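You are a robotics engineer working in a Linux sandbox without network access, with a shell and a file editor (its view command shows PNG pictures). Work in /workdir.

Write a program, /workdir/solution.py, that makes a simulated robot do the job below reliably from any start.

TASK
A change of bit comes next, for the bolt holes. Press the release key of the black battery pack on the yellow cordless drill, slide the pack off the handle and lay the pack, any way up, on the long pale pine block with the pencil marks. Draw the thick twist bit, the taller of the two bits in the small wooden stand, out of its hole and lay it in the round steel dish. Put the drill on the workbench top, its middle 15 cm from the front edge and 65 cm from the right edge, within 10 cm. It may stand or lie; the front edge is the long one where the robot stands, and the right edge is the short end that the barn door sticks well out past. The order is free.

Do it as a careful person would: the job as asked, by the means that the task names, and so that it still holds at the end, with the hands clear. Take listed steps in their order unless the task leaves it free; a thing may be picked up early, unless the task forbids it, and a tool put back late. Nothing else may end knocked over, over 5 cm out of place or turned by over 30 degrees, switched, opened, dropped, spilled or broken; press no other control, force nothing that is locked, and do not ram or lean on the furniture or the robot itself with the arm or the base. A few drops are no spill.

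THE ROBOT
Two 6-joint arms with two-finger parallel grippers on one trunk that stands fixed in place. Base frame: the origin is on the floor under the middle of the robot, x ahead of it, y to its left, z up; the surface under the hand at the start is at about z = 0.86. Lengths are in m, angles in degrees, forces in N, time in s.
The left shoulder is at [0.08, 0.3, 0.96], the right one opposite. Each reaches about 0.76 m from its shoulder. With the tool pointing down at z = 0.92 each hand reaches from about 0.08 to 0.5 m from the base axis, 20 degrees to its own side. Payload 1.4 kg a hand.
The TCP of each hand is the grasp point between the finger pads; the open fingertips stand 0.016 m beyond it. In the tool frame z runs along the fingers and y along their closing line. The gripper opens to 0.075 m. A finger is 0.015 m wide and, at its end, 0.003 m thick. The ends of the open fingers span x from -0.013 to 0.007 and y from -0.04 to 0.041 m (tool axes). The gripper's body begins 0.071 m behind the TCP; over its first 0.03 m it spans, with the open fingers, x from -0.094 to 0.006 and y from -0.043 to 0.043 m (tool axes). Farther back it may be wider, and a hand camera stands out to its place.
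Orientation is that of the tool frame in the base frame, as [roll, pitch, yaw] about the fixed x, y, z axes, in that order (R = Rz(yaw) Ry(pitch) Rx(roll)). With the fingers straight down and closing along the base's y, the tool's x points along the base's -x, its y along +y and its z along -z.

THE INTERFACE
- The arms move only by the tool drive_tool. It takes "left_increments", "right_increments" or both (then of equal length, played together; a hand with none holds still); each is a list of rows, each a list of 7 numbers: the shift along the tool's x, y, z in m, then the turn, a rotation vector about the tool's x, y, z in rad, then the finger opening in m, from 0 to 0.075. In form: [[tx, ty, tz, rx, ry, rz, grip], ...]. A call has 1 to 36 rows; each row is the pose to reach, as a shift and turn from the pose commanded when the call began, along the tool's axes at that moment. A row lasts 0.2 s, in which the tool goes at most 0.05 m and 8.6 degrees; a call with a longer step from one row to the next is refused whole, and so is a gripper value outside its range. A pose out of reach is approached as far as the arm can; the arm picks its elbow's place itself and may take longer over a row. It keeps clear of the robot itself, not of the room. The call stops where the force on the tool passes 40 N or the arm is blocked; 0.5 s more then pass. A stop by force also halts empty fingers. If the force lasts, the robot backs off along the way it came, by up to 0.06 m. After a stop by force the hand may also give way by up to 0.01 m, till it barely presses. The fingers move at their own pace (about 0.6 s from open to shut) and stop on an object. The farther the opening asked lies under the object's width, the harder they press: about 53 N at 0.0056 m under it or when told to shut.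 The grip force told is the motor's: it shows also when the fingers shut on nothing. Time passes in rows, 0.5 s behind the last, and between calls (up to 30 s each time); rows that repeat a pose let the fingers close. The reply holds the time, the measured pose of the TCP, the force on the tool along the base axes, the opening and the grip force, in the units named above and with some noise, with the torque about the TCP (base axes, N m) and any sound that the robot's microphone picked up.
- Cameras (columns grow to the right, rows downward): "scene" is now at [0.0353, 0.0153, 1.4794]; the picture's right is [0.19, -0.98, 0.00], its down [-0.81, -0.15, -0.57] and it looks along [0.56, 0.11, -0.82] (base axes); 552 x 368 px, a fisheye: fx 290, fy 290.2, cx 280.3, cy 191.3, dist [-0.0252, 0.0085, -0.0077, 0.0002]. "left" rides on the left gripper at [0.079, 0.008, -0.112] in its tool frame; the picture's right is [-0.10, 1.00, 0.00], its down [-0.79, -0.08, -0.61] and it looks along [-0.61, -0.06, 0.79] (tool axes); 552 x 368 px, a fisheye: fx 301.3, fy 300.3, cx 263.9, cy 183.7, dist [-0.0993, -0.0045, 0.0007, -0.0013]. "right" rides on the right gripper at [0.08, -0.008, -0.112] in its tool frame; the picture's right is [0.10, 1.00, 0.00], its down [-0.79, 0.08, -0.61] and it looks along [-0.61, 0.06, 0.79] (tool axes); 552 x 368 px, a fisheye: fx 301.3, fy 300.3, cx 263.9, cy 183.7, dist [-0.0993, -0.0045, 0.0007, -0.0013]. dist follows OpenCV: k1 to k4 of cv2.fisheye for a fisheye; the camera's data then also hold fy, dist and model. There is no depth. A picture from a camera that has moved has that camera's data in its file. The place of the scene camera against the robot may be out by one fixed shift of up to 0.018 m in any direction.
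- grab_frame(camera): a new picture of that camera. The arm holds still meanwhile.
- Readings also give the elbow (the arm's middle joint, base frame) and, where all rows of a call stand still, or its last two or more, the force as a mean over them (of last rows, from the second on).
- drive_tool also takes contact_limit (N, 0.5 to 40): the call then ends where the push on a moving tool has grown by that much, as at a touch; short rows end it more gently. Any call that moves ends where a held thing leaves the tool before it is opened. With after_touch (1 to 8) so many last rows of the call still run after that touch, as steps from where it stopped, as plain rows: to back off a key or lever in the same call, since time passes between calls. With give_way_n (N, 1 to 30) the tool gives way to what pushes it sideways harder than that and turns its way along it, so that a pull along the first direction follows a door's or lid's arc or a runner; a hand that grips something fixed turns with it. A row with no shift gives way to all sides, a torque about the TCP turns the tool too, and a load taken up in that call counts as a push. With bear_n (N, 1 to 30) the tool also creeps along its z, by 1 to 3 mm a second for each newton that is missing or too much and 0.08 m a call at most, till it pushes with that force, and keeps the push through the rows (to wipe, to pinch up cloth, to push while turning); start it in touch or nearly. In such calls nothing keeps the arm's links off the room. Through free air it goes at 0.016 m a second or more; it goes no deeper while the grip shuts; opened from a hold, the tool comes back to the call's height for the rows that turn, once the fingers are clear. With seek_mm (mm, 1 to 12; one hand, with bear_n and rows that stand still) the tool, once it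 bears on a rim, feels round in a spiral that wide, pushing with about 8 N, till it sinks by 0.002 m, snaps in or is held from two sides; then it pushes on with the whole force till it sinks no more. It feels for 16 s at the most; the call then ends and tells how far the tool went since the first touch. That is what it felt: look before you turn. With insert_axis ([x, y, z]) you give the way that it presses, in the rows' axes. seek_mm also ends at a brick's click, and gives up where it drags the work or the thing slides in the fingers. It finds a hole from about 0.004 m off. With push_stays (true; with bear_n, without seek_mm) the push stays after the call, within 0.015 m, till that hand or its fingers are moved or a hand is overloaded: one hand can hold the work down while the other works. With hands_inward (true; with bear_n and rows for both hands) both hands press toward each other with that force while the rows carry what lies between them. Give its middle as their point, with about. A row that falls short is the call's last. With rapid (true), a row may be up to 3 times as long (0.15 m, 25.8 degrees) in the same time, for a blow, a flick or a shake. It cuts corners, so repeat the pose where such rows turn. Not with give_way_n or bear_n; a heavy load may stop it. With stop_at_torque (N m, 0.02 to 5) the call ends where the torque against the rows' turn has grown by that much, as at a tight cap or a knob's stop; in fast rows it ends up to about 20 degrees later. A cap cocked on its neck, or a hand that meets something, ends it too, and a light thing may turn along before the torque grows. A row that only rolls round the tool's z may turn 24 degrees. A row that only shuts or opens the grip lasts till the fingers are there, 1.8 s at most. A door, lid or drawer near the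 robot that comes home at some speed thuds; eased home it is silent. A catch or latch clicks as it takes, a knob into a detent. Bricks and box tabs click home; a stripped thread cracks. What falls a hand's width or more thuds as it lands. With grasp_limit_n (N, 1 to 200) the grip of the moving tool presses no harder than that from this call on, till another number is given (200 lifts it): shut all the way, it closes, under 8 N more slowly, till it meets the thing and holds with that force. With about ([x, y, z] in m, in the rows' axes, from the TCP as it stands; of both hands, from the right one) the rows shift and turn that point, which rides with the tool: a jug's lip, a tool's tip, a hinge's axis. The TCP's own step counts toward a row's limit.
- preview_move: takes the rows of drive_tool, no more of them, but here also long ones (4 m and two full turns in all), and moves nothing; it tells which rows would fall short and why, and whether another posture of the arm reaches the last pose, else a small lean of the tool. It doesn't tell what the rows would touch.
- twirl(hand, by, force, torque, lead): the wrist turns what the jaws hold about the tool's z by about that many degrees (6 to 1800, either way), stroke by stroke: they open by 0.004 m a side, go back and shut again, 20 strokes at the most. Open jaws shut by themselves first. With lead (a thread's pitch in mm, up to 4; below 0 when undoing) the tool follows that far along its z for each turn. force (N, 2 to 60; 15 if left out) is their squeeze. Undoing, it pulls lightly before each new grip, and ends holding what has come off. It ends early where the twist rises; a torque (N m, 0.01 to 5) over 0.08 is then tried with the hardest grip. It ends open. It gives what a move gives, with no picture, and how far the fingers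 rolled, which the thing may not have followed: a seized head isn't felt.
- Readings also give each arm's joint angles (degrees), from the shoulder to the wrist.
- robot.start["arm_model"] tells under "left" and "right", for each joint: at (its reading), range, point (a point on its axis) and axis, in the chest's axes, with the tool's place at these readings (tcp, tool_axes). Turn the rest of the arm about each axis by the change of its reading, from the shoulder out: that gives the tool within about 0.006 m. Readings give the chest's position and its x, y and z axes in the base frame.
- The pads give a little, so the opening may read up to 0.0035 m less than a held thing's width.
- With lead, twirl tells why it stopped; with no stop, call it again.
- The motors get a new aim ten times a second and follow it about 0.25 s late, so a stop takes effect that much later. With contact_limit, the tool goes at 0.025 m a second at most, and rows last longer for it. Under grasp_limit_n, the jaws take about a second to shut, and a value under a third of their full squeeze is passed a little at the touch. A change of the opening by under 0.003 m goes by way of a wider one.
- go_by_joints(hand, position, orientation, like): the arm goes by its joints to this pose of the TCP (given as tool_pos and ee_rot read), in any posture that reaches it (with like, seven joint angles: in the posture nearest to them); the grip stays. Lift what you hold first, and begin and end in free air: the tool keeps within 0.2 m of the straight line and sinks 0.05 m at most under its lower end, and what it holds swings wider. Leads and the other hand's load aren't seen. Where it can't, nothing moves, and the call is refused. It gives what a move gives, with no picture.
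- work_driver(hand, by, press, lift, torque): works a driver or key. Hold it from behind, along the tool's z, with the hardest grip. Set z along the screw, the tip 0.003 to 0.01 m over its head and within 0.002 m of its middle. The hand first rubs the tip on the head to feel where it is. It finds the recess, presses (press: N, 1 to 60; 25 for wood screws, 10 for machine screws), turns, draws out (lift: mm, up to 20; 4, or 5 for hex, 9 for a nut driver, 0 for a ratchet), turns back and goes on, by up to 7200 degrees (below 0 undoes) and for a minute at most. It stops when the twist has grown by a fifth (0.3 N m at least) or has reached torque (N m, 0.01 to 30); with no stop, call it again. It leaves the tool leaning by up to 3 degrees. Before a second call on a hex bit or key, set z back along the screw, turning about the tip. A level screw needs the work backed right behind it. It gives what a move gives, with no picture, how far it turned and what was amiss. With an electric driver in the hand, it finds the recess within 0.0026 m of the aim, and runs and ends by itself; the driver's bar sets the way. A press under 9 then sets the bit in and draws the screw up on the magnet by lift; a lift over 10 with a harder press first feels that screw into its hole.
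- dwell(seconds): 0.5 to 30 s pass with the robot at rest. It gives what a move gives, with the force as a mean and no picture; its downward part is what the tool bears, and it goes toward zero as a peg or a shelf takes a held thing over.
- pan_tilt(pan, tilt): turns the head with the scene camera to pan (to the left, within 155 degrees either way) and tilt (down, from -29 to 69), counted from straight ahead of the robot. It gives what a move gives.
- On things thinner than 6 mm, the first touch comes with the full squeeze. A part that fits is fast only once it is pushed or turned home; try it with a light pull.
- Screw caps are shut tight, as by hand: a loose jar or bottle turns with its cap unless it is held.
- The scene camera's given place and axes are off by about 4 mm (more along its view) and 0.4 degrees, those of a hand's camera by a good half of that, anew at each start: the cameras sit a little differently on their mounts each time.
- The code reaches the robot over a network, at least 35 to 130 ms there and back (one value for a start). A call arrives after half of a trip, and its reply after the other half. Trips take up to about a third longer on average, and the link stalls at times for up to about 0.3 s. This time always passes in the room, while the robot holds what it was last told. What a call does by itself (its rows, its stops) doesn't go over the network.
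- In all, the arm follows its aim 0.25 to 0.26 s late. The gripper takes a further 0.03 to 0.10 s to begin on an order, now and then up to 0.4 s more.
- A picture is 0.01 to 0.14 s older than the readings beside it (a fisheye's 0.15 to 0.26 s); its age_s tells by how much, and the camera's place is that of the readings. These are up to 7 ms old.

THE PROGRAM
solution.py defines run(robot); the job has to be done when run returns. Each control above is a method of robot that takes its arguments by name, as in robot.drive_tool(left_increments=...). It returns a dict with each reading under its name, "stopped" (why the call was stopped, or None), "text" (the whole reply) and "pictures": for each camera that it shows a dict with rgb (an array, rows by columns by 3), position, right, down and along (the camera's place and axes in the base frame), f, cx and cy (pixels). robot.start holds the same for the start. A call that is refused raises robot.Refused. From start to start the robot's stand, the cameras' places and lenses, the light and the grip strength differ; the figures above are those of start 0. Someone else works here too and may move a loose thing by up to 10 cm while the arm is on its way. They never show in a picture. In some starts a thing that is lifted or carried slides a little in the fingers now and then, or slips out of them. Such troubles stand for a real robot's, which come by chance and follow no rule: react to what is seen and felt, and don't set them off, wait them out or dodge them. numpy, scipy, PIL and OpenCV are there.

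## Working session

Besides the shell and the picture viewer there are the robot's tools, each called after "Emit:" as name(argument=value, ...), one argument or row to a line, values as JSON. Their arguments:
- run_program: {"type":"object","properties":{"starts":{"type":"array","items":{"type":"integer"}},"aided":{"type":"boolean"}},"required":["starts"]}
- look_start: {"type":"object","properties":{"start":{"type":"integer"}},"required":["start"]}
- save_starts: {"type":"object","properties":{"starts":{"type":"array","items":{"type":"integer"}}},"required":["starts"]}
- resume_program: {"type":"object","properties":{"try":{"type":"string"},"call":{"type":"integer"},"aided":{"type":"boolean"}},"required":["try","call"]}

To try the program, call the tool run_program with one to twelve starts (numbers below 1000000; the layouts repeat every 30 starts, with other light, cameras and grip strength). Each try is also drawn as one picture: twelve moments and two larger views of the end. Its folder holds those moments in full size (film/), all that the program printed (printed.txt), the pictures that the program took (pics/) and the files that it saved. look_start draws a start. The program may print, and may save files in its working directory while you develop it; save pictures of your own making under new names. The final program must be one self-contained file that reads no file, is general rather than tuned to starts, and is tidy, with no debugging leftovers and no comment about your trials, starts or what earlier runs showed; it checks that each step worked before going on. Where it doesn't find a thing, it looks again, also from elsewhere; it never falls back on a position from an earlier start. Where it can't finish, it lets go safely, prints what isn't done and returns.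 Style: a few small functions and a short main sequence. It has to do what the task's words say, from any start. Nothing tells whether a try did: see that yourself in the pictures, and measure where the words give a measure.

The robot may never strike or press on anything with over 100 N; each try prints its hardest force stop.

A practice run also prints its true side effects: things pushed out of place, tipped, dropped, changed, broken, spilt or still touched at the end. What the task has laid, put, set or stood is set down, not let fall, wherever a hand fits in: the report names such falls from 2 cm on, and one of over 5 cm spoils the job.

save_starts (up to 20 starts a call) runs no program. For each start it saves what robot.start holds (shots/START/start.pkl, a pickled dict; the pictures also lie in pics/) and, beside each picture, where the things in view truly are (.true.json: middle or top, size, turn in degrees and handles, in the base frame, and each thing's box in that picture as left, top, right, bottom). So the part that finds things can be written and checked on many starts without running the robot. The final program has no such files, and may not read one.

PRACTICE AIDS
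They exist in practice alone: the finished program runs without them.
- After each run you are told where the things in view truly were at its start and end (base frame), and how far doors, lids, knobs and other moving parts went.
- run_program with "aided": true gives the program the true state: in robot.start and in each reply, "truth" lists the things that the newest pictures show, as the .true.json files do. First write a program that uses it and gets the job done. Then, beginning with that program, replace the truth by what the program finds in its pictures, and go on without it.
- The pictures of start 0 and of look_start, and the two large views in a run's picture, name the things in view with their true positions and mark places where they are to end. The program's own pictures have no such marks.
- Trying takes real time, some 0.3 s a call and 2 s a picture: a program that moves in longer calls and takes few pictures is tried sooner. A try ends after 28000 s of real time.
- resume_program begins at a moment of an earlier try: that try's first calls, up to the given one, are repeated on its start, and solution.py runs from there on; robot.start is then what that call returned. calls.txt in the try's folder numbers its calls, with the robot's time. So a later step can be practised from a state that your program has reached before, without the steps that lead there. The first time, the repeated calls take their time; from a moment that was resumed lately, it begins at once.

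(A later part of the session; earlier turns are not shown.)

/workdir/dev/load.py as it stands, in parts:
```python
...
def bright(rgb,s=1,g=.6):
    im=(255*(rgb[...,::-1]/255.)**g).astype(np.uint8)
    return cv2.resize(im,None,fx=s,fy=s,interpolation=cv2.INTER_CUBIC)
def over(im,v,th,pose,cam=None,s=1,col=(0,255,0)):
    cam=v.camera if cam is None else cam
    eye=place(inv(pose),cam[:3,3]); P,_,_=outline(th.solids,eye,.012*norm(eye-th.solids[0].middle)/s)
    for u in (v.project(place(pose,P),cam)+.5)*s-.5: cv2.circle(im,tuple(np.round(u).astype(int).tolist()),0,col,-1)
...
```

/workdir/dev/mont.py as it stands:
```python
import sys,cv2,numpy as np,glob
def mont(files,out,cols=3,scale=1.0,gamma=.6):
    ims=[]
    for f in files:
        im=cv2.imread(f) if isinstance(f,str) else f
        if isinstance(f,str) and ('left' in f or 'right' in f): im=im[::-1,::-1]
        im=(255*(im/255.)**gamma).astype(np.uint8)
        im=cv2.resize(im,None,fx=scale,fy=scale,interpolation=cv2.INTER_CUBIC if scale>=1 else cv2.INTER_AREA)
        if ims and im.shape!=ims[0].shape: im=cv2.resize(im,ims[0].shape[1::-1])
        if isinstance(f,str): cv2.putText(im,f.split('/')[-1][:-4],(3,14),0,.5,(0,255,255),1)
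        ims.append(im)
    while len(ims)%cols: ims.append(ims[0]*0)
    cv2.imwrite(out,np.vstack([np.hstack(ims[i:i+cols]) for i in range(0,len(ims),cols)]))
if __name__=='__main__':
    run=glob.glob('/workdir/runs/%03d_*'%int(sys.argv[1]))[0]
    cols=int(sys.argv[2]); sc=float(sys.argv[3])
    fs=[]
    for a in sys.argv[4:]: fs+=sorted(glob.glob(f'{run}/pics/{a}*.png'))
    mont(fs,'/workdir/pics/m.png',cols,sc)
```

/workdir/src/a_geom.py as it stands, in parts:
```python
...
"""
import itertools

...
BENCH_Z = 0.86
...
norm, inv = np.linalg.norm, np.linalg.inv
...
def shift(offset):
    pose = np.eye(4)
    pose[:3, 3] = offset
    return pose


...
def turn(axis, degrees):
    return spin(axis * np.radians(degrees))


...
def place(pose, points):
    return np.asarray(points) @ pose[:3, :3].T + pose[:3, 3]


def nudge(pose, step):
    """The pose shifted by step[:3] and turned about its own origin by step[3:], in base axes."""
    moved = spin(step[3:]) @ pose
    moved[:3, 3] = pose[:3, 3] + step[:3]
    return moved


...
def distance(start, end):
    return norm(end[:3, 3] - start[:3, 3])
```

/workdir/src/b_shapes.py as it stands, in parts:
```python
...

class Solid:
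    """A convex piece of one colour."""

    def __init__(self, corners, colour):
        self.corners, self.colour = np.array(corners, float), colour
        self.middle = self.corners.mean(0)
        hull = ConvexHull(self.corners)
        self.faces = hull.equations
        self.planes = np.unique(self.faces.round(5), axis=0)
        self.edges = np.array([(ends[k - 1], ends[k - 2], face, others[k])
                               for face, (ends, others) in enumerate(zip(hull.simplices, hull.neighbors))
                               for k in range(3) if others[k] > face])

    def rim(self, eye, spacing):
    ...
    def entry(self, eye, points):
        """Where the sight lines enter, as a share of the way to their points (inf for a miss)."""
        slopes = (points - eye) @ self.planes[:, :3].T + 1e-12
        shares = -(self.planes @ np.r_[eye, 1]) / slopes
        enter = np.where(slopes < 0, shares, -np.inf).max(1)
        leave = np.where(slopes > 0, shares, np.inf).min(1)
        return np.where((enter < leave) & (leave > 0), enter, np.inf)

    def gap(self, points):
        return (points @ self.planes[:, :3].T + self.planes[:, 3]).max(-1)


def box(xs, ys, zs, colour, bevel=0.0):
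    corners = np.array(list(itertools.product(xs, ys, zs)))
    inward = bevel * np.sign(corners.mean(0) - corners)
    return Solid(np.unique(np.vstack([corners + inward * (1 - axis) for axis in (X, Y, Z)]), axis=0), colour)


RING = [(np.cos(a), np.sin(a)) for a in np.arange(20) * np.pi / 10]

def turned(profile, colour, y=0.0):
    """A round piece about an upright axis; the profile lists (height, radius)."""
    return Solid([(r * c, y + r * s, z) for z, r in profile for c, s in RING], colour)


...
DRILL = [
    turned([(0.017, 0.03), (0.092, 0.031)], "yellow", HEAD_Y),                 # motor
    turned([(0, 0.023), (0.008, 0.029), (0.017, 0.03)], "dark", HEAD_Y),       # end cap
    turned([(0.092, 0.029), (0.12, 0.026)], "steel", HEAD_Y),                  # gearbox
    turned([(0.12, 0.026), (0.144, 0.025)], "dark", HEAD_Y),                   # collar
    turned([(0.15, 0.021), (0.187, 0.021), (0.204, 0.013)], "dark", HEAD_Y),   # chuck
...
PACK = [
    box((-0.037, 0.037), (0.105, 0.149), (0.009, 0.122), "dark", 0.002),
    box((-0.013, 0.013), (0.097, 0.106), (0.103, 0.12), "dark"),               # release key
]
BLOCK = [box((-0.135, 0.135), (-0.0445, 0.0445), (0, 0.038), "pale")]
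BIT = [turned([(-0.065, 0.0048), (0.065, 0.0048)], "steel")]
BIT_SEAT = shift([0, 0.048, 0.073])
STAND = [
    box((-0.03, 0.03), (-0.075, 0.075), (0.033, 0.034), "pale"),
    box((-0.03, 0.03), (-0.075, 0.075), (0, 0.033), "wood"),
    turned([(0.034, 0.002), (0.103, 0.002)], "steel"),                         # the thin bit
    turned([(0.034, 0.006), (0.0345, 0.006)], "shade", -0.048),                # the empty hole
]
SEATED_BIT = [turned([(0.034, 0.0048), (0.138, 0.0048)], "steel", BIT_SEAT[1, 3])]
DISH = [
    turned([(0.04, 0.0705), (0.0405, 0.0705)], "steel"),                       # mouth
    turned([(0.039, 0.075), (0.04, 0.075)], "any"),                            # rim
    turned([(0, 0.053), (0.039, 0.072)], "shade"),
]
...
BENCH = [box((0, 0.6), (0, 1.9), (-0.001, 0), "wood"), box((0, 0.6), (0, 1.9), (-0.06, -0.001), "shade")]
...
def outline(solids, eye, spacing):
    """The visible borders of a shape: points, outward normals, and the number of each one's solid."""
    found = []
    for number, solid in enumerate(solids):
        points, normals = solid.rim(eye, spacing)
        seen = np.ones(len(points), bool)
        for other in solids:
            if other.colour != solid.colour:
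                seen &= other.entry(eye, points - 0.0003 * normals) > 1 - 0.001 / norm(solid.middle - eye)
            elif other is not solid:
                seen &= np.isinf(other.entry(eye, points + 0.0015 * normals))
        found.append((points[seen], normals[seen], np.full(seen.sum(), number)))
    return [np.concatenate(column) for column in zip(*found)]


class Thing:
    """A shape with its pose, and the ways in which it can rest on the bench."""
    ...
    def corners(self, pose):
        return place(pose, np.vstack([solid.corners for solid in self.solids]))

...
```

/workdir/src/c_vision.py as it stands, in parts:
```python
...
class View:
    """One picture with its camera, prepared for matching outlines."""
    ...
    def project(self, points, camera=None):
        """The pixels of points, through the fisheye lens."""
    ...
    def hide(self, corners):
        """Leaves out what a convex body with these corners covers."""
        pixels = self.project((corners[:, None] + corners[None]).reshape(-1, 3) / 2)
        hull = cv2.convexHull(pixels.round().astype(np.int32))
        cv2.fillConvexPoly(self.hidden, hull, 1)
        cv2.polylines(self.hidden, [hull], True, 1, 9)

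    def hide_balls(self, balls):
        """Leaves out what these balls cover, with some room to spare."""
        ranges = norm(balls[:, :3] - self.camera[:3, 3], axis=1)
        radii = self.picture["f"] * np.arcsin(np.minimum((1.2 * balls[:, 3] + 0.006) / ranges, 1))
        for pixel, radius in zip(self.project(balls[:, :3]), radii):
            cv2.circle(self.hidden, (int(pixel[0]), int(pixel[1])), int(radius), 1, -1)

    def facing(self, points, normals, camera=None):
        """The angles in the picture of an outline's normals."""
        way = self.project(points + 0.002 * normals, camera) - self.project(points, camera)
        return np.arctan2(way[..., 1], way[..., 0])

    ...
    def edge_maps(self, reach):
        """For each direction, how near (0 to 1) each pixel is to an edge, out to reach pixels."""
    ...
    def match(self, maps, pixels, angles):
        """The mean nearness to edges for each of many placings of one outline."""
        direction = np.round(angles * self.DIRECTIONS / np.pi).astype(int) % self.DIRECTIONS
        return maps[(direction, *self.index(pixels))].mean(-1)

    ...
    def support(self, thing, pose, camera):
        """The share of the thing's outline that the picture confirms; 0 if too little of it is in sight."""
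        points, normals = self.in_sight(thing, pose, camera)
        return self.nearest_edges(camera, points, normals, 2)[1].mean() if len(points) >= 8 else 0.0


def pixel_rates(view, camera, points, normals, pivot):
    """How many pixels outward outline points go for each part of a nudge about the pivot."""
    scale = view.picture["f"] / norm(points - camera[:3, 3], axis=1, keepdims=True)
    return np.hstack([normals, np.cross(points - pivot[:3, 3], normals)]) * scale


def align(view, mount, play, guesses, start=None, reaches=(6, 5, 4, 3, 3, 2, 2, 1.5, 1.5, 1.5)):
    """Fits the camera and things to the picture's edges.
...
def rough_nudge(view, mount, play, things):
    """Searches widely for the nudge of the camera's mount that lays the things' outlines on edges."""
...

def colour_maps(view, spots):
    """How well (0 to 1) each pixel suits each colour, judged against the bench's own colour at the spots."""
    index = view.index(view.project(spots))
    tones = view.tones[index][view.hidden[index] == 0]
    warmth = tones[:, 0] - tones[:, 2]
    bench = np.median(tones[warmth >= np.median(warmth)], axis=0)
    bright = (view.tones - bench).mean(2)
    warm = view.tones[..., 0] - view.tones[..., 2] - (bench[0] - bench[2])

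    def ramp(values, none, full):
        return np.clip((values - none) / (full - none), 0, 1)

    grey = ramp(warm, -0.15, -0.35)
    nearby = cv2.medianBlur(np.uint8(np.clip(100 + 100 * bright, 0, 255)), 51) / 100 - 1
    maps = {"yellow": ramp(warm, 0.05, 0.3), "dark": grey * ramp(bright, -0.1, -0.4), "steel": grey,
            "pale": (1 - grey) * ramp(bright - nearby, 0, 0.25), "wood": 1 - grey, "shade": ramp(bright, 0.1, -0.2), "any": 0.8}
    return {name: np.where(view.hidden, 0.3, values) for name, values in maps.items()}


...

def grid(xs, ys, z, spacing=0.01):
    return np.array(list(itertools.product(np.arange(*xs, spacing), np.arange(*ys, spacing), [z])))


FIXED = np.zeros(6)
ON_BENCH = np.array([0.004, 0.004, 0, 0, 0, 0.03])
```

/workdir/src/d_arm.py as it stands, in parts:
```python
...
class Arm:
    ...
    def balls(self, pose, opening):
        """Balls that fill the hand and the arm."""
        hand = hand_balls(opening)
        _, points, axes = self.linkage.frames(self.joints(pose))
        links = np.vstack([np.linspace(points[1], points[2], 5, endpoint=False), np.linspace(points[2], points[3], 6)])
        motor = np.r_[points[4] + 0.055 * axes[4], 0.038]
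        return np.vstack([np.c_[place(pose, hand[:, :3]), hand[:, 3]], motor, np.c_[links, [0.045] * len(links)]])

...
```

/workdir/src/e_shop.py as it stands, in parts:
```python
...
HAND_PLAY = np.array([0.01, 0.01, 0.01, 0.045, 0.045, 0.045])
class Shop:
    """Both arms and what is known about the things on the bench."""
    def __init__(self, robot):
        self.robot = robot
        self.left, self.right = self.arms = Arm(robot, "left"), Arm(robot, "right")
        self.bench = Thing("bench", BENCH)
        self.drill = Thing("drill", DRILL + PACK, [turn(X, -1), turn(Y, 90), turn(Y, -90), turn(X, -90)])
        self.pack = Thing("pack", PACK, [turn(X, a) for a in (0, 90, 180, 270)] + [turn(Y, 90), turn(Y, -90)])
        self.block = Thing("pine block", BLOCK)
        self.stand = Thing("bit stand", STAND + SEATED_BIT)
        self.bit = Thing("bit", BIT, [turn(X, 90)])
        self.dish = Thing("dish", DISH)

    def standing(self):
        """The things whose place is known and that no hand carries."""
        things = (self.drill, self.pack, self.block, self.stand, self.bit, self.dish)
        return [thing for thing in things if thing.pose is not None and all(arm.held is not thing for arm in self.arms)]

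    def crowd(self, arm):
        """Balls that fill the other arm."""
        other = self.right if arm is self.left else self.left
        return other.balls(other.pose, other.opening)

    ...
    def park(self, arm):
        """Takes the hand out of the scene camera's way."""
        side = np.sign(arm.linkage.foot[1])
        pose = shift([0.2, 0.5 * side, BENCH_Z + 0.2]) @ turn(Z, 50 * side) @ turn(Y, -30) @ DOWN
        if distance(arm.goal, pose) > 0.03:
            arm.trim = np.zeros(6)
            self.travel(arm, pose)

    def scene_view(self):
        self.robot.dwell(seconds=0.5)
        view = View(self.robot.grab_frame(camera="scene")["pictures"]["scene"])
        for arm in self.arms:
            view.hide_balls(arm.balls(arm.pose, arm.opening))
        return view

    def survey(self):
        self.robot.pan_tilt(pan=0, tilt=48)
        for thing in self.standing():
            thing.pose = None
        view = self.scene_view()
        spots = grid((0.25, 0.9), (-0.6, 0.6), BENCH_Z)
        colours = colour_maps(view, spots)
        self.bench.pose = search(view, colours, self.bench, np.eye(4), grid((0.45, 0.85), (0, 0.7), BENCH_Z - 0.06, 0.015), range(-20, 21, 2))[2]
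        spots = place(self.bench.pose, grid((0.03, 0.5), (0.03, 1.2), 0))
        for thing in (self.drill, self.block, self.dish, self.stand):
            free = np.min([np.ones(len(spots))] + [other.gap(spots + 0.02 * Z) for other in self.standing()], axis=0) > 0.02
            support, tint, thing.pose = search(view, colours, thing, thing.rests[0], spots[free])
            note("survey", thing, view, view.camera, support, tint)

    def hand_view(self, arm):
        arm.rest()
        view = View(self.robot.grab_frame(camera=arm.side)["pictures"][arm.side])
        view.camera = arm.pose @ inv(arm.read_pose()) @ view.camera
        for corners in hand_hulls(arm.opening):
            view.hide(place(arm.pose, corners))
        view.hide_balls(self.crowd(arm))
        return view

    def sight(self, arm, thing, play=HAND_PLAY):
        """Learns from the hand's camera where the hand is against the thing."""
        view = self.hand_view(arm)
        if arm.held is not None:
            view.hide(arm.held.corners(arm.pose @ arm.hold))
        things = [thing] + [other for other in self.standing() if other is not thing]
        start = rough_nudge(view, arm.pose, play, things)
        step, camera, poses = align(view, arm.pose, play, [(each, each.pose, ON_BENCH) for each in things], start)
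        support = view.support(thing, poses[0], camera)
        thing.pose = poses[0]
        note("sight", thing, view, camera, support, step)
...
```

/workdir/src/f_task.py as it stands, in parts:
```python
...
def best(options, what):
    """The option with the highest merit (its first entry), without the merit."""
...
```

View /workdir/pics/m.png

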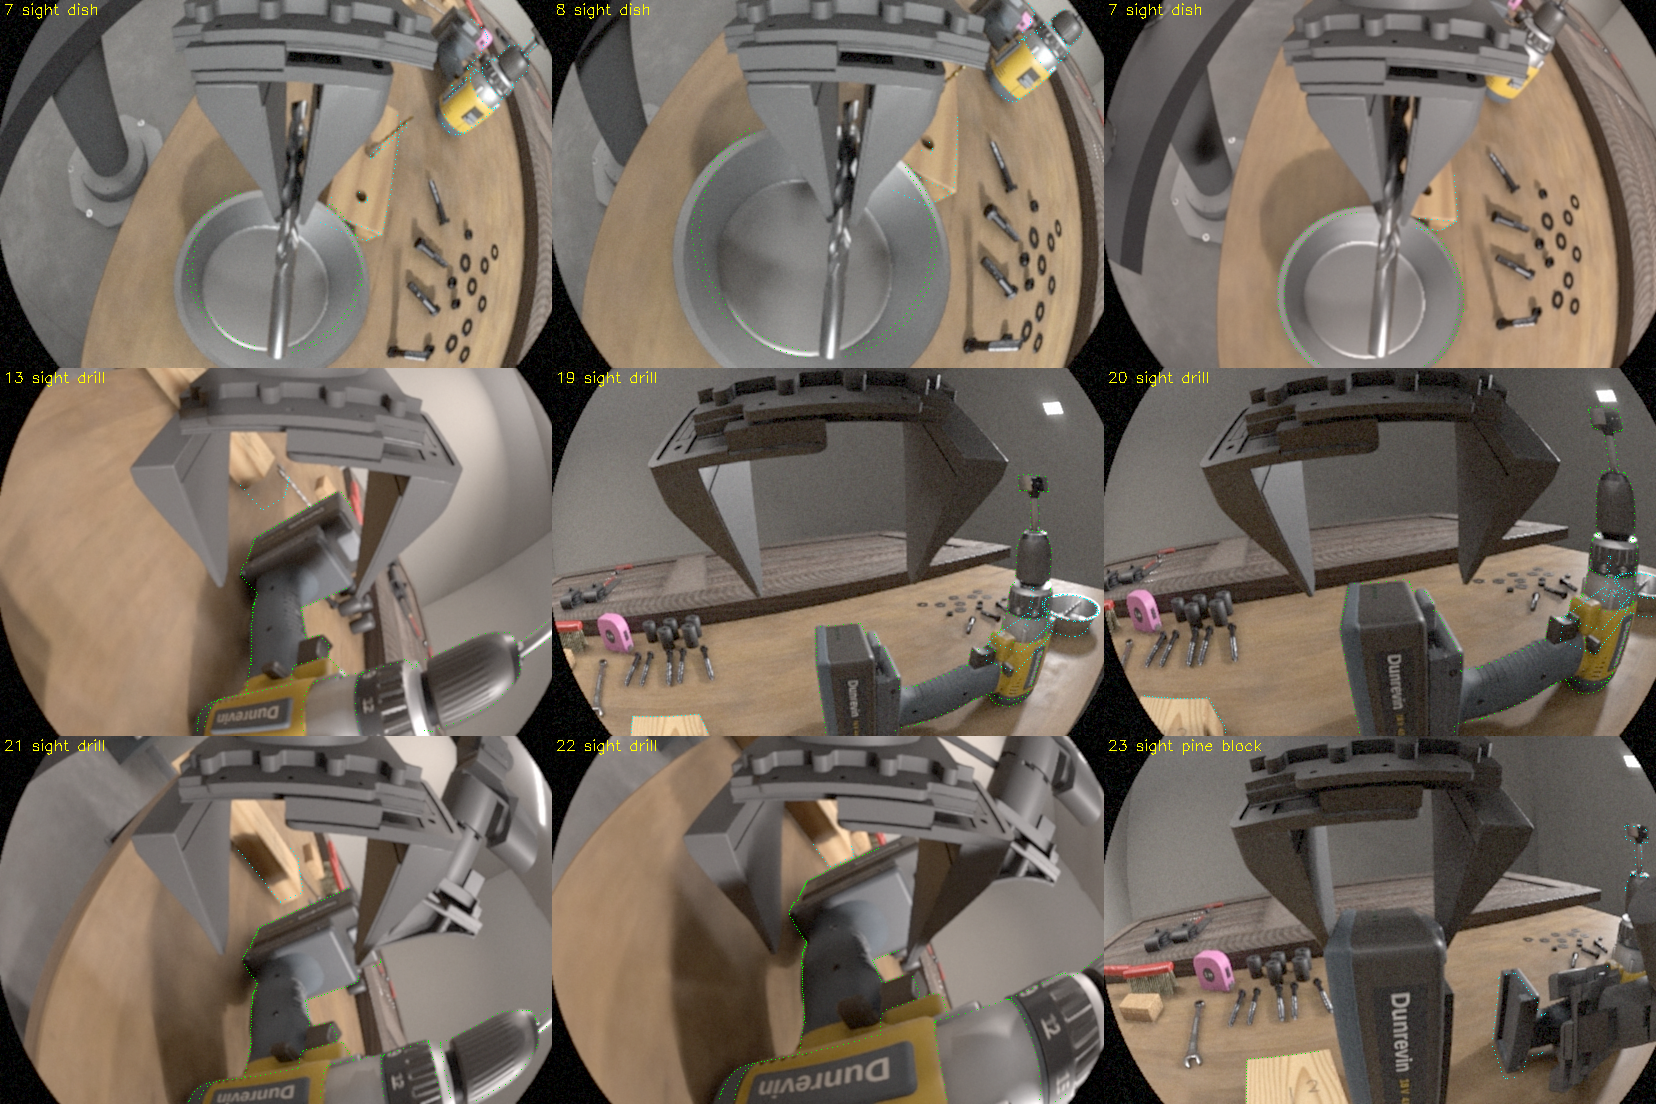

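```bash
cd /workdir; python3 - <<'E'
p='src/b_shapes.py'; s=open(p).read()
s=s.replace('''    """A convex piece of one colour."""

    def __init__(self, corners, colour):
        self.corners, self.colour = np.array(corners, float), colour
''','''    """A convex piece of one colour; one that lies inside a vessel shows only through the vessel's mouth."""

    def __init__(self, corners, colour, mouth=None):
        self.corners, self.colour, self.mouth = np.array(corners, float), colour, mouth
''')
s=s.replace('def turned(profile, colour, y=0.0):','def turned(profile, colour, y=0.0, mouth=None):').replace('for c, s in RING], colour)','for c, s in RING], colour, mouth)')
s=s.replace('''DISH = [
    turned([(0.04, 0.0705), (0.0405, 0.0705)], "steel"),                       # mouth
''','''DISH_MOUTH = turned([(0.04, 0.0705), (0.0405, 0.0705)], "steel")
DISH = [
    DISH_MOUTH,
    turned([(0.002, 0.051), (0.003, 0.051)], "steel", mouth=DISH_MOUTH),       # floor
''')
s=s.replace('''        for other in solids:
            if other.colour != solid.colour:''','''        for other in solids:
            if solid.mouth is not None:
                seen = np.isfinite(solid.mouth.entry(eye, points))
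            elif other.colour != solid.colour:''').replace("elif other is not solid:","elif other is not solid and other.mouth is None:")
open(p,'w').write(s)
E
cd dev; cat > sights.py <<'E'
from load import *
def shapes(name,n):
    return {'drill':DRILL+PACK if n>len(DRILL) else DRILL,'pack':PACK,'pine block':BLOCK,'bit stand':STAND+SEATED_BIT if n>len(STAND) else STAND,'bit':BIT,'dish':DISH,'bench':BENCH}[name]
def sights(run,kind='sight'):
    L=pickle.load(open(f'/workdir/runs/{run}/log.pkl','rb'))
    for e in L[1:]:
        if e.get('call')=='grab_frame': (side,pic),=e['rep']['pictures'].items()
        if e.get('note')==kind:
            v=View(pic); v.hidden=e['hidden']; v.camera=e['cam0']
            things=[]
            for n,(p,k) in e['things'].items():
                t=Thing(n,shapes(n,k)); t.pose=p; things.append(t)
            things.sort(key=lambda t:t.name!=e['thing'])
            yield dict(e,run=run,view=v,side=side,mount=e['arms'][side][0] if side!='scene' else v.camera,T=things)
E
cat > t18.py <<'E'
from sights import *
ims=[]
for run in ('013_start0','014_start8'):
  for s in sights(run):
    if s['thing']=='dish':
        v=s['view']; d=s['T'][0]
        for rf in (0.049,0.051,0.053,0.055):
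          for rm in (.0705,.072):
            m=turned([(0.04, rm), (0.0405, rm)], "steel"); d.solids=[m,turned([(0.002, rf), (0.003, rf)], "steel", mouth=m)]+DISH[2:]
            st,cam,po=align(v,s['mount'],HAND_PLAY,[(d,d.pose,FIXED)],s['vals'][1]); print(f'{v.support(d,po[0],cam):.2f}',end=' ')
        print(); d.solids=DISH
        st,cam,po=align(v,s['mount'],HAND_PLAY,[(d,d.pose,FIXED)],s['vals'][1])
        im=bright(v.picture['rgb'],1.5,1); over(im,v,d,po[0],cam,1.5); ims.append(im[:450,150:600])
mont(ims,'../pics/m.png',4,1)
E
python3 t18.py
```

```text
0.37 0.35 0.44 0.44 0.51 0.47 0.54 0.51 
0.42 0.33 0.45 0.40 0.47 0.42 0.54 0.51 
0.44 0.43 0.48 0.48 0.55 0.53 0.59 0.57 
0.43 0.38 0.47 0.42 0.50 0.45 0.54 0.49 
```

View /workdir/pics/m.png

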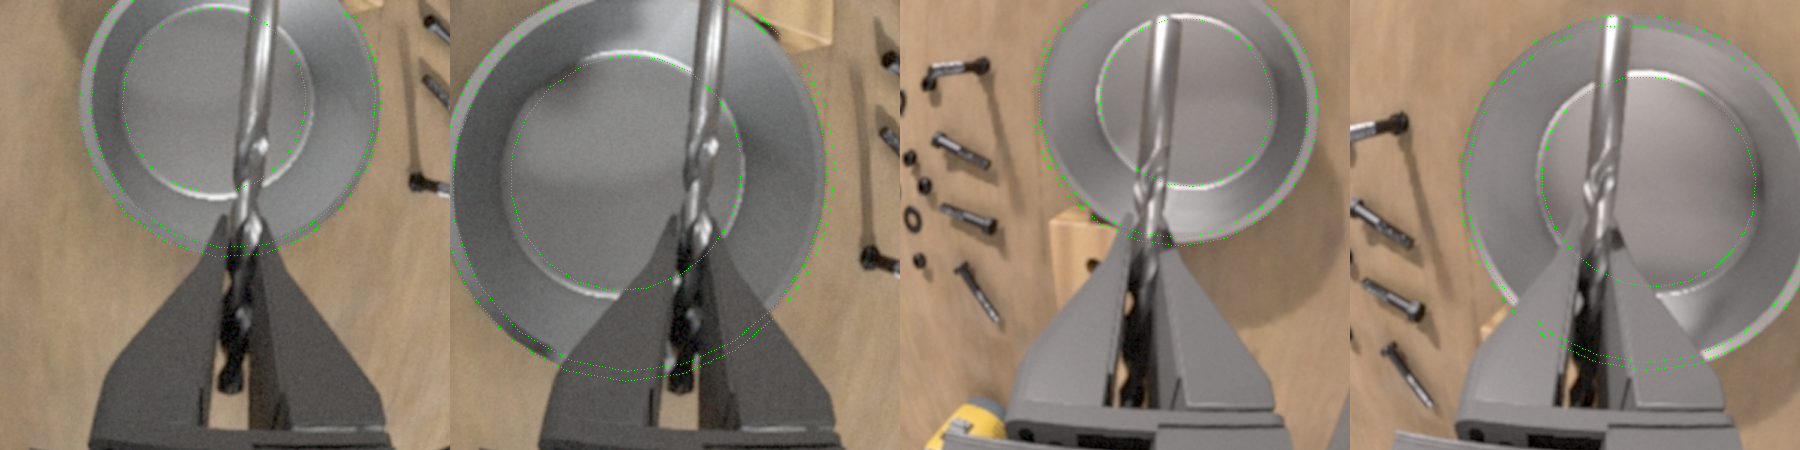

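```bash
cd /workdir; sed -i 's/(0.002, 0.051), (0.003, 0.051)\], "steel", mouth=DISH_MOUTH),  /(0.002, 0.0545), (0.003, 0.0545)], "steel", mouth=DISH_MOUTH),/; s/turned(\[(0, 0.053), (0.039, 0.072)\]/turned([(0, 0.056), (0.039, 0.072)]/' src/b_shapes.py; cd dev; cat > t19.py <<'E'
from sights import *
import copy
R=np.random.default_rng(1)
S=[s for run in ('014_start0','014_start8','010_start0','013_start0') for s in sights(run) if s['vals'][0]>.33 and not (run=='013_start0' and s['n']==6)]
S=S[int(sys.argv[1])::2]
def fit(v,M,things,rough,play=HAND_PLAY):
    st,cam,po=align(v,M,play,[(t,t.pose,ON_BENCH) for t in things],rough_nudge(v,M,play,rough))
    return v.support(things[0],po[0],cam),inv(po[0])@nudge(M,st)
for s in S:
    if s['run']=='013_start0': s['T']=[t for t in s['T'] if t.name!='drill']
    v=s['view']; true=nudge(s['mount'],s['vals'][1]); rel=inv(s['T'][0].pose)@true; eye=inv(s['mount'])@v.camera; o=[[],[]]
    for k in range(5):
        M=nudge(true,R.normal(size=6)*HAND_PLAY); v.camera=M@eye
        for j,rough in enumerate((s['T'],s['T'][:1])):
            sup,r=fit(v,M,s['T'],rough); o[j].append(f'{sup*100:.0f}/{distance(r,rel)*1000:.0f}')
    p0=s['T'][0].pose; mv=[]
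    for d in (.03,.05,.07,.1):
        a=R.uniform(0,6.3); s['T'][0].pose=nudge(p0,np.array([d*np.cos(a),d*np.sin(a),0,0,0,R.normal()*.15])); v.camera=true@eye
        sup,r=fit(v,true,s['T'],s['T'][:1]); mv.append(f'{sup*100:.0f}/{distance(r,rel)*1000:.0f}')
    print(s['run'][:3],s['n'],s['thing'][:5],' '.join(o[0]),'|',' '.join(o[1]),'| moved',' '.join(mv),flush=True)
E
export OMP_NUM_THREADS=1 OPENBLAS_NUM_THREADS=1; time (python3 t19.py 0 > /tmp/a & python3 t19.py 1 > /tmp/b; wait; cat /tmp/a /tmp/b)
```

```text
014 5 bit s 34/1 34/1 34/1 34/1 34/1 | 30/13 29/17 30/13 30/12 31/20 | moved 27/31 37/88 29/76 16/45
014 5 bit s 51/1 50/1 50/1 50/1 50/1 | 50/0 50/1 50/0 50/1 50/3 | moved 52/70 48/3 41/28 36/99
014 7 dish 57/4 56/4 56/4 56/5 57/3 | 57/4 57/4 56/4 56/5 57/3 | moved 57/16 56/4 11/90 1/112
014 13 drill 44/0 44/0 43/5 44/0 45/0 | 44/0 44/0 45/0 43/5 45/0 | moved 44/0 37/12 16/75 18/77
014 19 drill 42/1 42/1 42/0 42/1 42/1 | 42/1 42/1 42/0 42/1 42/1 | moved 31/77 37/22 31/23 20/81
014 21 drill 45/0 46/0 46/0 45/0 43/4 | 45/0 45/0 46/0 45/0 46/0 | moved 46/0 42/6 29/77 18/93
014 23 pine  38/33 67/3 68/1 67/7 67/6 | 68/21 68/6 65/15 69/8 66/15 | moved 63/9 67/31 22/88 3/88
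010 6 drill 40/2 39/0 40/2 40/2 40/2 | 40/2 42/1 40/2 40/2 40/2 | moved 40/2 37/3 24/34 30/103
013 8 dish 53/9 51/9 53/8 52/9 52/7 | 52/8 51/8 53/8 51/9 52/7 | moved 52/10 52/11 23/47 7/146
014 6 bit s 45/1 45/1 45/1 45/1 45/0 | 45/1 45/1 45/1 44/3 45/0 | moved 47/31 39/70 43/80 40/93
014 6 bit s 46/0 46/0 46/0 46/0 46/0 | 46/0 46/0 47/0 46/0 46/0 | moved 46/1 41/8 39/15 47/104
014 8 dish 54/3 54/3 54/3 54/3 54/3 | 54/3 54/3 54/3 54/3 54/3 | moved 54/4 53/3 16/99 8/121
014 14 drill 42/1 41/1 42/1 42/1 42/1 | 42/1 42/1 42/1 42/0 42/1 | moved 42/0 43/3 22/108 9/62
014 20 drill 37/3 38/5 38/4 37/5 37/7 | 38/3 38/5 38/2 38/4 38/1 | moved 29/72 38/10 19/79 20/98
014 22 drill 44/1 43/0 44/4 44/0 44/0 | 44/1 43/0 44/4 44/0 44/1 | moved 33/12 44/4 26/52 16/101
010 5 drill 46/0 46/0 46/0 46/0 46/0 | 46/1 46/0 46/0 46/0 46/0 | moved 46/0 34/35 22/100 26/67
013 7 dish 52/7 53/5 53/7 53/6 54/7 | 52/7 53/6 54/7 53/6 54/7 | moved 53/5 53/11 15/52 11/93
real	2m10.656s
user	3m55.051s
sys	0m16.585s
```

```bash
cd /workdir; python3 - <<'E'
p='src/e_shop.py'; s=open(p).read()
a=s.index('    def scene_view('); b=s.index('    def hand_view(')
s=s[:a]+'''    def scene_view(self):
        self.robot.dwell(seconds=0.5)
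        view = View(self.robot.grab_frame(camera="scene")["pictures"]["scene"])
        for arm in self.arms:
            view.hide_balls(arm.balls(arm.pose, arm.opening))
            if arm.held is not None:
                view.hide(arm.held.corners(arm.pose @ arm.hold))
        return view

    def free_spots(self, spacing=0.01):
        spots = place(self.bench.pose, grid((0.02, 0.48), (0.02, 1.2), 0, spacing))
        for thing in self.standing():
            spots = spots[thing.gap(spots + 0.02 * Z) > 0.005]
        return spots

    def survey(self):
        """Finds everything anew with the scene camera, turning the head for another look if something is missing."""
        for arm in self.arms:
            self.park(arm)
        for pan, tilt in ((0, 48), (14, 56), (-14, 42)):
            self.robot.pan_tilt(pan=pan, tilt=tilt)
            view = self.scene_view()
            for thing in self.things:
                thing.pose = None
            middles = grid((0.45, 0.85), (0, 0.7), BENCH_Z - 0.06, 0.015)
            if find(view, self.bench, middles, range(-20, 21, 2)):
                self.find_drill_and_pack(view)
                self.find_stand_and_bit(view)
            if all(thing.pose is not None for thing in self.things):
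                return

    def find_drill_and_pack(self, view):
        drill, pack, block = self.drill, self.pack, self.block
        find(view, block, self.free_spots(), range(0, 180, 10))
        if find(view, drill, self.free_spots()):
            self.pack_on = view.tint(pack, drill.pose) > 0.55
            note("pack on", drill, view, view.camera, view.tint(pack, drill.pose), view.support(pack, drill.pose, view.camera))  # dev
            drill.solids = DRILL + PACK if self.pack_on else DRILL
            if self.pack_on:
                pack.pose = drill.pose
            elif block.pose is not None:
                find(view, pack, place(block.pose, grid((-0.13, 0.13), (-0.04, 0.045), BLOCK_HEIGHT)), range(0, 180, 12))

    def find_stand_and_bit(self, view):
        stand, bit, dish = self.stand, self.bit, self.dish
        find(view, dish, self.free_spots(), [0])
        if find(view, stand, self.free_spots()):
            self.bit_seated = view.support(Thing("bit", SEATED_BIT), stand.pose, view.camera) > 0.33
            note("seated", stand, view, view.camera, view.support(Thing("bit", SEATED_BIT), stand.pose, view.camera))  # dev
            stand.solids = STAND + SEATED_BIT if self.bit_seated else STAND
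            if self.bit_seated:
                bit.pose = stand.pose @ BIT_SEAT
            elif dish.pose is not None:
                find(view, bit, place(dish.pose, grid((-0.015, 0.016), (-0.015, 0.016), 0.026, 0.005)), range(0, 180, 5))

'''+s[b:]
s=s.replace('''        self.dish = Thing("dish", DISH)
''','''        self.dish = Thing("dish", DISH)
        self.things = (self.drill, self.pack, self.block, self.stand, self.bit, self.dish)
        self.pack_on = self.bit_seated = True
''')
a=s.index('        things = (self.drill'); b=s.index('    def crowd(')
s=s[:a]+'''        away = [arm.held for arm in self.arms] + [self.pack] * self.pack_on + [self.bit] * self.bit_seated
        return [thing for thing in self.things if thing.pose is not None and thing not in away]

'''+s[b:]
s=s.replace('"""The things whose place is known and that no hand carries."""','"""The things whose place is known and that neither a hand nor another thing holds."""')
open(p,'w').write(s)

p='src/c_vision.py'; s=open(p).read()
a=s.index('def colour_maps('); b=s.index('def grid(')
s=s[:a]+'''def sketch(view, thing, pose):
    """A coarse outline in the base frame: points, normals, a point inside each, and the colour that is due there."""
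    eye = place(inv(pose), view.camera[:3, 3])
    points, normals, numbers = outline(thing.solids, eye, 0.06 * np.ptp(thing.corners(np.eye(4)), axis=0).max())
    inner = 0.7 * points + 0.3 * np.array([solid.middle for solid in thing.solids])[numbers]
    colours = np.array([COLOURS.index(solid.colour) for solid in thing.solids])[numbers]
    return place(pose, points), normals @ pose[:3, :3].T, place(pose, inner), colours


def best_placing(view, maps, thing, rest, spots):
    """The score and pose of the thing, turned as rest, on the spot where it fits best."""
    pose = thing.resting(rest, spots.mean(0))
    points, normals, inner, colours = sketch(view, thing, pose)
    moves = (spots - spots.mean(0))[:, None]
    scores = view.match(maps, view.project(points + moves), view.facing(points, normals))
    scores += 0.5 * view.colours[(colours, *view.index(view.project(inner + moves)))].mean(1)
    return scores.max(), shift(moves[scores.argmax(), 0]) @ pose


def search(view, thing, rest, spots, yaws):
    """The thing's likeliest poses on the spots, resting as rest."""
    maps, first = view.edge_maps(2), thing.solids[0]
    likely = cv2.blur(view.colours[COLOURS.index(first.colour)], (3, 3)) > 0.35
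    spots = spots[likely[view.index(view.project(spots + place(thing.resting(rest, 0 * Z), first.middle)))]]
    patches = np.floor(spots / [0.25, 0.25, 0.01]) @ [1e4, 1e2, 1]
    found = [best_placing(view, maps, thing, turn(Z, yaw) @ rest, spots[patches == patch])
             for patch in np.unique(patches) for yaw in yaws]
    return [align(view, view.camera, FIXED, [(thing, pose, 5 * ON_BENCH)], reaches=(3, 2, 2, 1.5, 1.5))[2][0]
            for _, pose in sorted(found, key=lambda entry: -entry[0])[:6]]


def find(view, thing, spots, yaws=range(0, 360, 12)):
    """Sets the thing's pose from the scene picture, favouring its usual way of resting; tells whether it was found."""
    score, thing.pose = 0.5, None
    for rest in thing.rests:
        for pose in search(view, thing, rest, spots, yaws):
            if (likeness := view.likeness(thing, pose) - 0.15 * (rest is not thing.rests[0])) > score:
                score, thing.pose = likeness, pose
    note("find", thing, view, view.camera, score, 0 if thing.pose is None else view.tint(thing, thing.pose))  # dev
    return thing.pose is not None


'''+s[b:]
s=s.replace('''

def pixel_rates(''','''
    @functools.cached_property
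    def colours(self):
        """How well (0 to 1) each pixel suits each of COLOURS, judged against the bench's own colour."""
        index = self.index(self.project(grid((0.25, 0.9), (-0.6, 0.6), BENCH_Z)))
        tones = self.tones[index][self.hidden[index] == 0]
        warmth = tones[:, 0] - tones[:, 2]
        relative = self.tones - np.median(tones[warmth >= np.median(warmth)], axis=0)
        bright, warm = relative.mean(2), relative[..., 0] - relative[..., 2]
        nearby = cv2.medianBlur(np.uint8(np.clip(100 + 100 * bright, 0, 255)), 51) / 100 - 1
        grey = ramp(warm, -0.15, -0.35)
        suits = {"yellow": ramp(warm, 0.05, 0.3), "dark": grey * ramp(bright, -0.1, -0.4), "steel": grey, "wood": 1 - grey,
                 "pale": (1 - grey) * ramp(bright - nearby, 0, 0.25), "shade": ramp(bright, 0.1, -0.2), "any": 0.8}
        return np.array([np.where(self.hidden, 0.3, suits[colour]) for colour in COLOURS])

    def tint(self, thing, pose):
        _, _, inner, colours = sketch(self, thing, pose)
        return self.colours[(colours, *self.index(self.project(inner)))].mean()

    def likeness(self, thing, pose):
        return self.support(thing, pose, self.camera) + 0.5 * self.tint(thing, pose)


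def ramp(values, none, full):
    return np.clip((values - none) / (full - none), 0, 1)


def pixel_rates(''')
open(p,'w').write(s)
p='src/b_shapes.py'; s=open(p).read()
s=s.replace('''class Solid:''','''COLOURS = ("yellow", "dark", "steel", "wood", "pale", "shade", "any")


class Solid:''')
s=s.replace('''    def gap(self, points):
        """About''','''    def resting(self, rest, spot):
        """The pose in which the thing, turned as rest, stands with its first solid over the spot."""
        return shift(spot - np.r_[place(rest, self.solids[0].middle)[:2], self.corners(rest)[:, 2].min()]) @ rest

    def gap(self, points):
        """About''')
s=s.replace('BLOCK = [box((-0.135, 0.135), (-0.0445, 0.0445), (0, 0.038)','BLOCK_HEIGHT = 0.038\nBLOCK = [box((-0.135, 0.135), (-0.0445, 0.0445), (0, BLOCK_HEIGHT)')
open(p,'w').write(s)
E
sed -i 's/^import itertools/import functools\nimport itertools/' src/a_geom.py
sed -i 's/self.pack_on = view.tint(pack, drill.pose) > 0.55/self.pack_on = bool(view.tint(pack, drill.pose) > 0.55)/; s/self.bit_seated = \(view.support.*> 0.33\)/self.bit_seated = bool(\1)/' src/e_shop.py
cd dev; cat > t20.py <<'E'
from load import *
import load
OUT=[]
def note(kind,thing,view,cam,*vals):
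    OUT.append(f"{thing.name[:5] if kind=='find' else kind} "+'/'.join(f'{v*100:.0f}' for v in vals)+(f" ({thing.pose[0,3]:.2f},{thing.pose[1,3]:.2f},{np.degrees(np.arctan2(thing.pose[1,0],thing.pose[0,0])):.0f})" if kind=='find' and thing.pose is not None else ''))
load.note=note
for run in sys.argv[1:]:
    L=pickle.load(open(f'../runs/{run}/log.pkl','rb'))
    class R: start=L[0]
    s=Shop(R); pt=False
    for e in L[1:]:
        if e.get('call')=='pan_tilt': pt=True
        if e.get('call')=='grab_frame' and pt:
            pt=False; v=View(e['rep']['pictures']['scene']); t=time.time()
            for th in s.things: th.pose=None
            find(v,s.bench,grid((0.45, 0.85), (0, 0.7), BENCH_Z - 0.06, 0.015),range(-20,21,2)); s.find_drill_and_pack(v); s.find_stand_and_bit(v)
            print(run,e['n'],round(time.time()-t),' '.join(OUT)); OUT.clear()
E
python3 t20.py 013_start0 014_start8 010_start0
```

```text
013_start0 7 11 bench 96/69 (0.40,-0.57,0) pine  114/77 (0.51,0.39,0) drill 76/67 (0.72,0.12,-2) pack on 81/39 dish 97/87 (0.53,-0.26,-2) bit s 76/54 (0.58,-0.12,0) seated 43
013_start0 52 12 bench 96/69 (0.40,-0.57,0) pine  112/77 (0.50,0.39,-180) drill 74/67 (0.72,0.12,-2) pack on 81/41 dish 97/89 (0.53,-0.26,-3) bit s 72/57 (0.58,-0.12,2) seated 12 bit 86/100 (0.53,-0.28,-175)
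014_start8 7 9 bench 105/72 (0.29,-0.70,-0) pine  97/54 (0.39,0.25,0) drill 81/70 (0.62,-0.01,-2) pack on 87/45 dish 107/84 (0.43,-0.39,-0) bit s 83/59 (0.48,-0.25,0) seated 51
014_start8 49 11 bench 105/72 (0.29,-0.70,-0) pine  97/54 (0.39,0.25,0) drill 81/70 (0.62,-0.01,-2) pack on 87/46 dish 104/84 (0.43,-0.39,1) bit s 73/58 (0.47,-0.25,-178) seated 10 bit 106/100 (0.43,-0.40,-3)
014_start8 75 11 bench 108/76 (0.29,-0.70,-0) pine  102/63 (0.41,0.25,0) drill 83/68 (0.45,-0.06,-23) pack on 83/47 dish 104/84 (0.43,-0.39,1) bit s 87/76 (0.47,-0.25,1) seated 11 bit 107/100 (0.43,-0.40,-3)
014_start8 142 10 bench 109/79 (0.29,-0.70,-0) pine  87/73 (0.39,0.26,0) drill 64/51 (0.45,-0.06,-24) pack on 17/5 pack 99/71 (0.40,0.12,-5) dish 103/84 (0.43,-0.39,2) bit s 85/75 (0.47,-0.25,1) seated 11 bit 107/100 (0.43,-0.39,-3)
010_start0 7 11 bench 97/70 (0.40,-0.57,0) pine  114/76 (0.50,0.39,0) drill 76/69 (0.72,0.12,-0) pack on 82/43 dish 96/87 (0.53,-0.26,-2) bit s 75/56 (0.58,-0.12,1) seated 56
010_start0 46 11 bench 99/75 (0.40,-0.57,0) pine  100/73 (0.50,0.39,-180) drill 81/66 (0.55,0.08,1) pack on 81/51 dish 95/87 (0.53,-0.26,-2) bit s 76/55 (0.58,-0.12,0) seated 57
```

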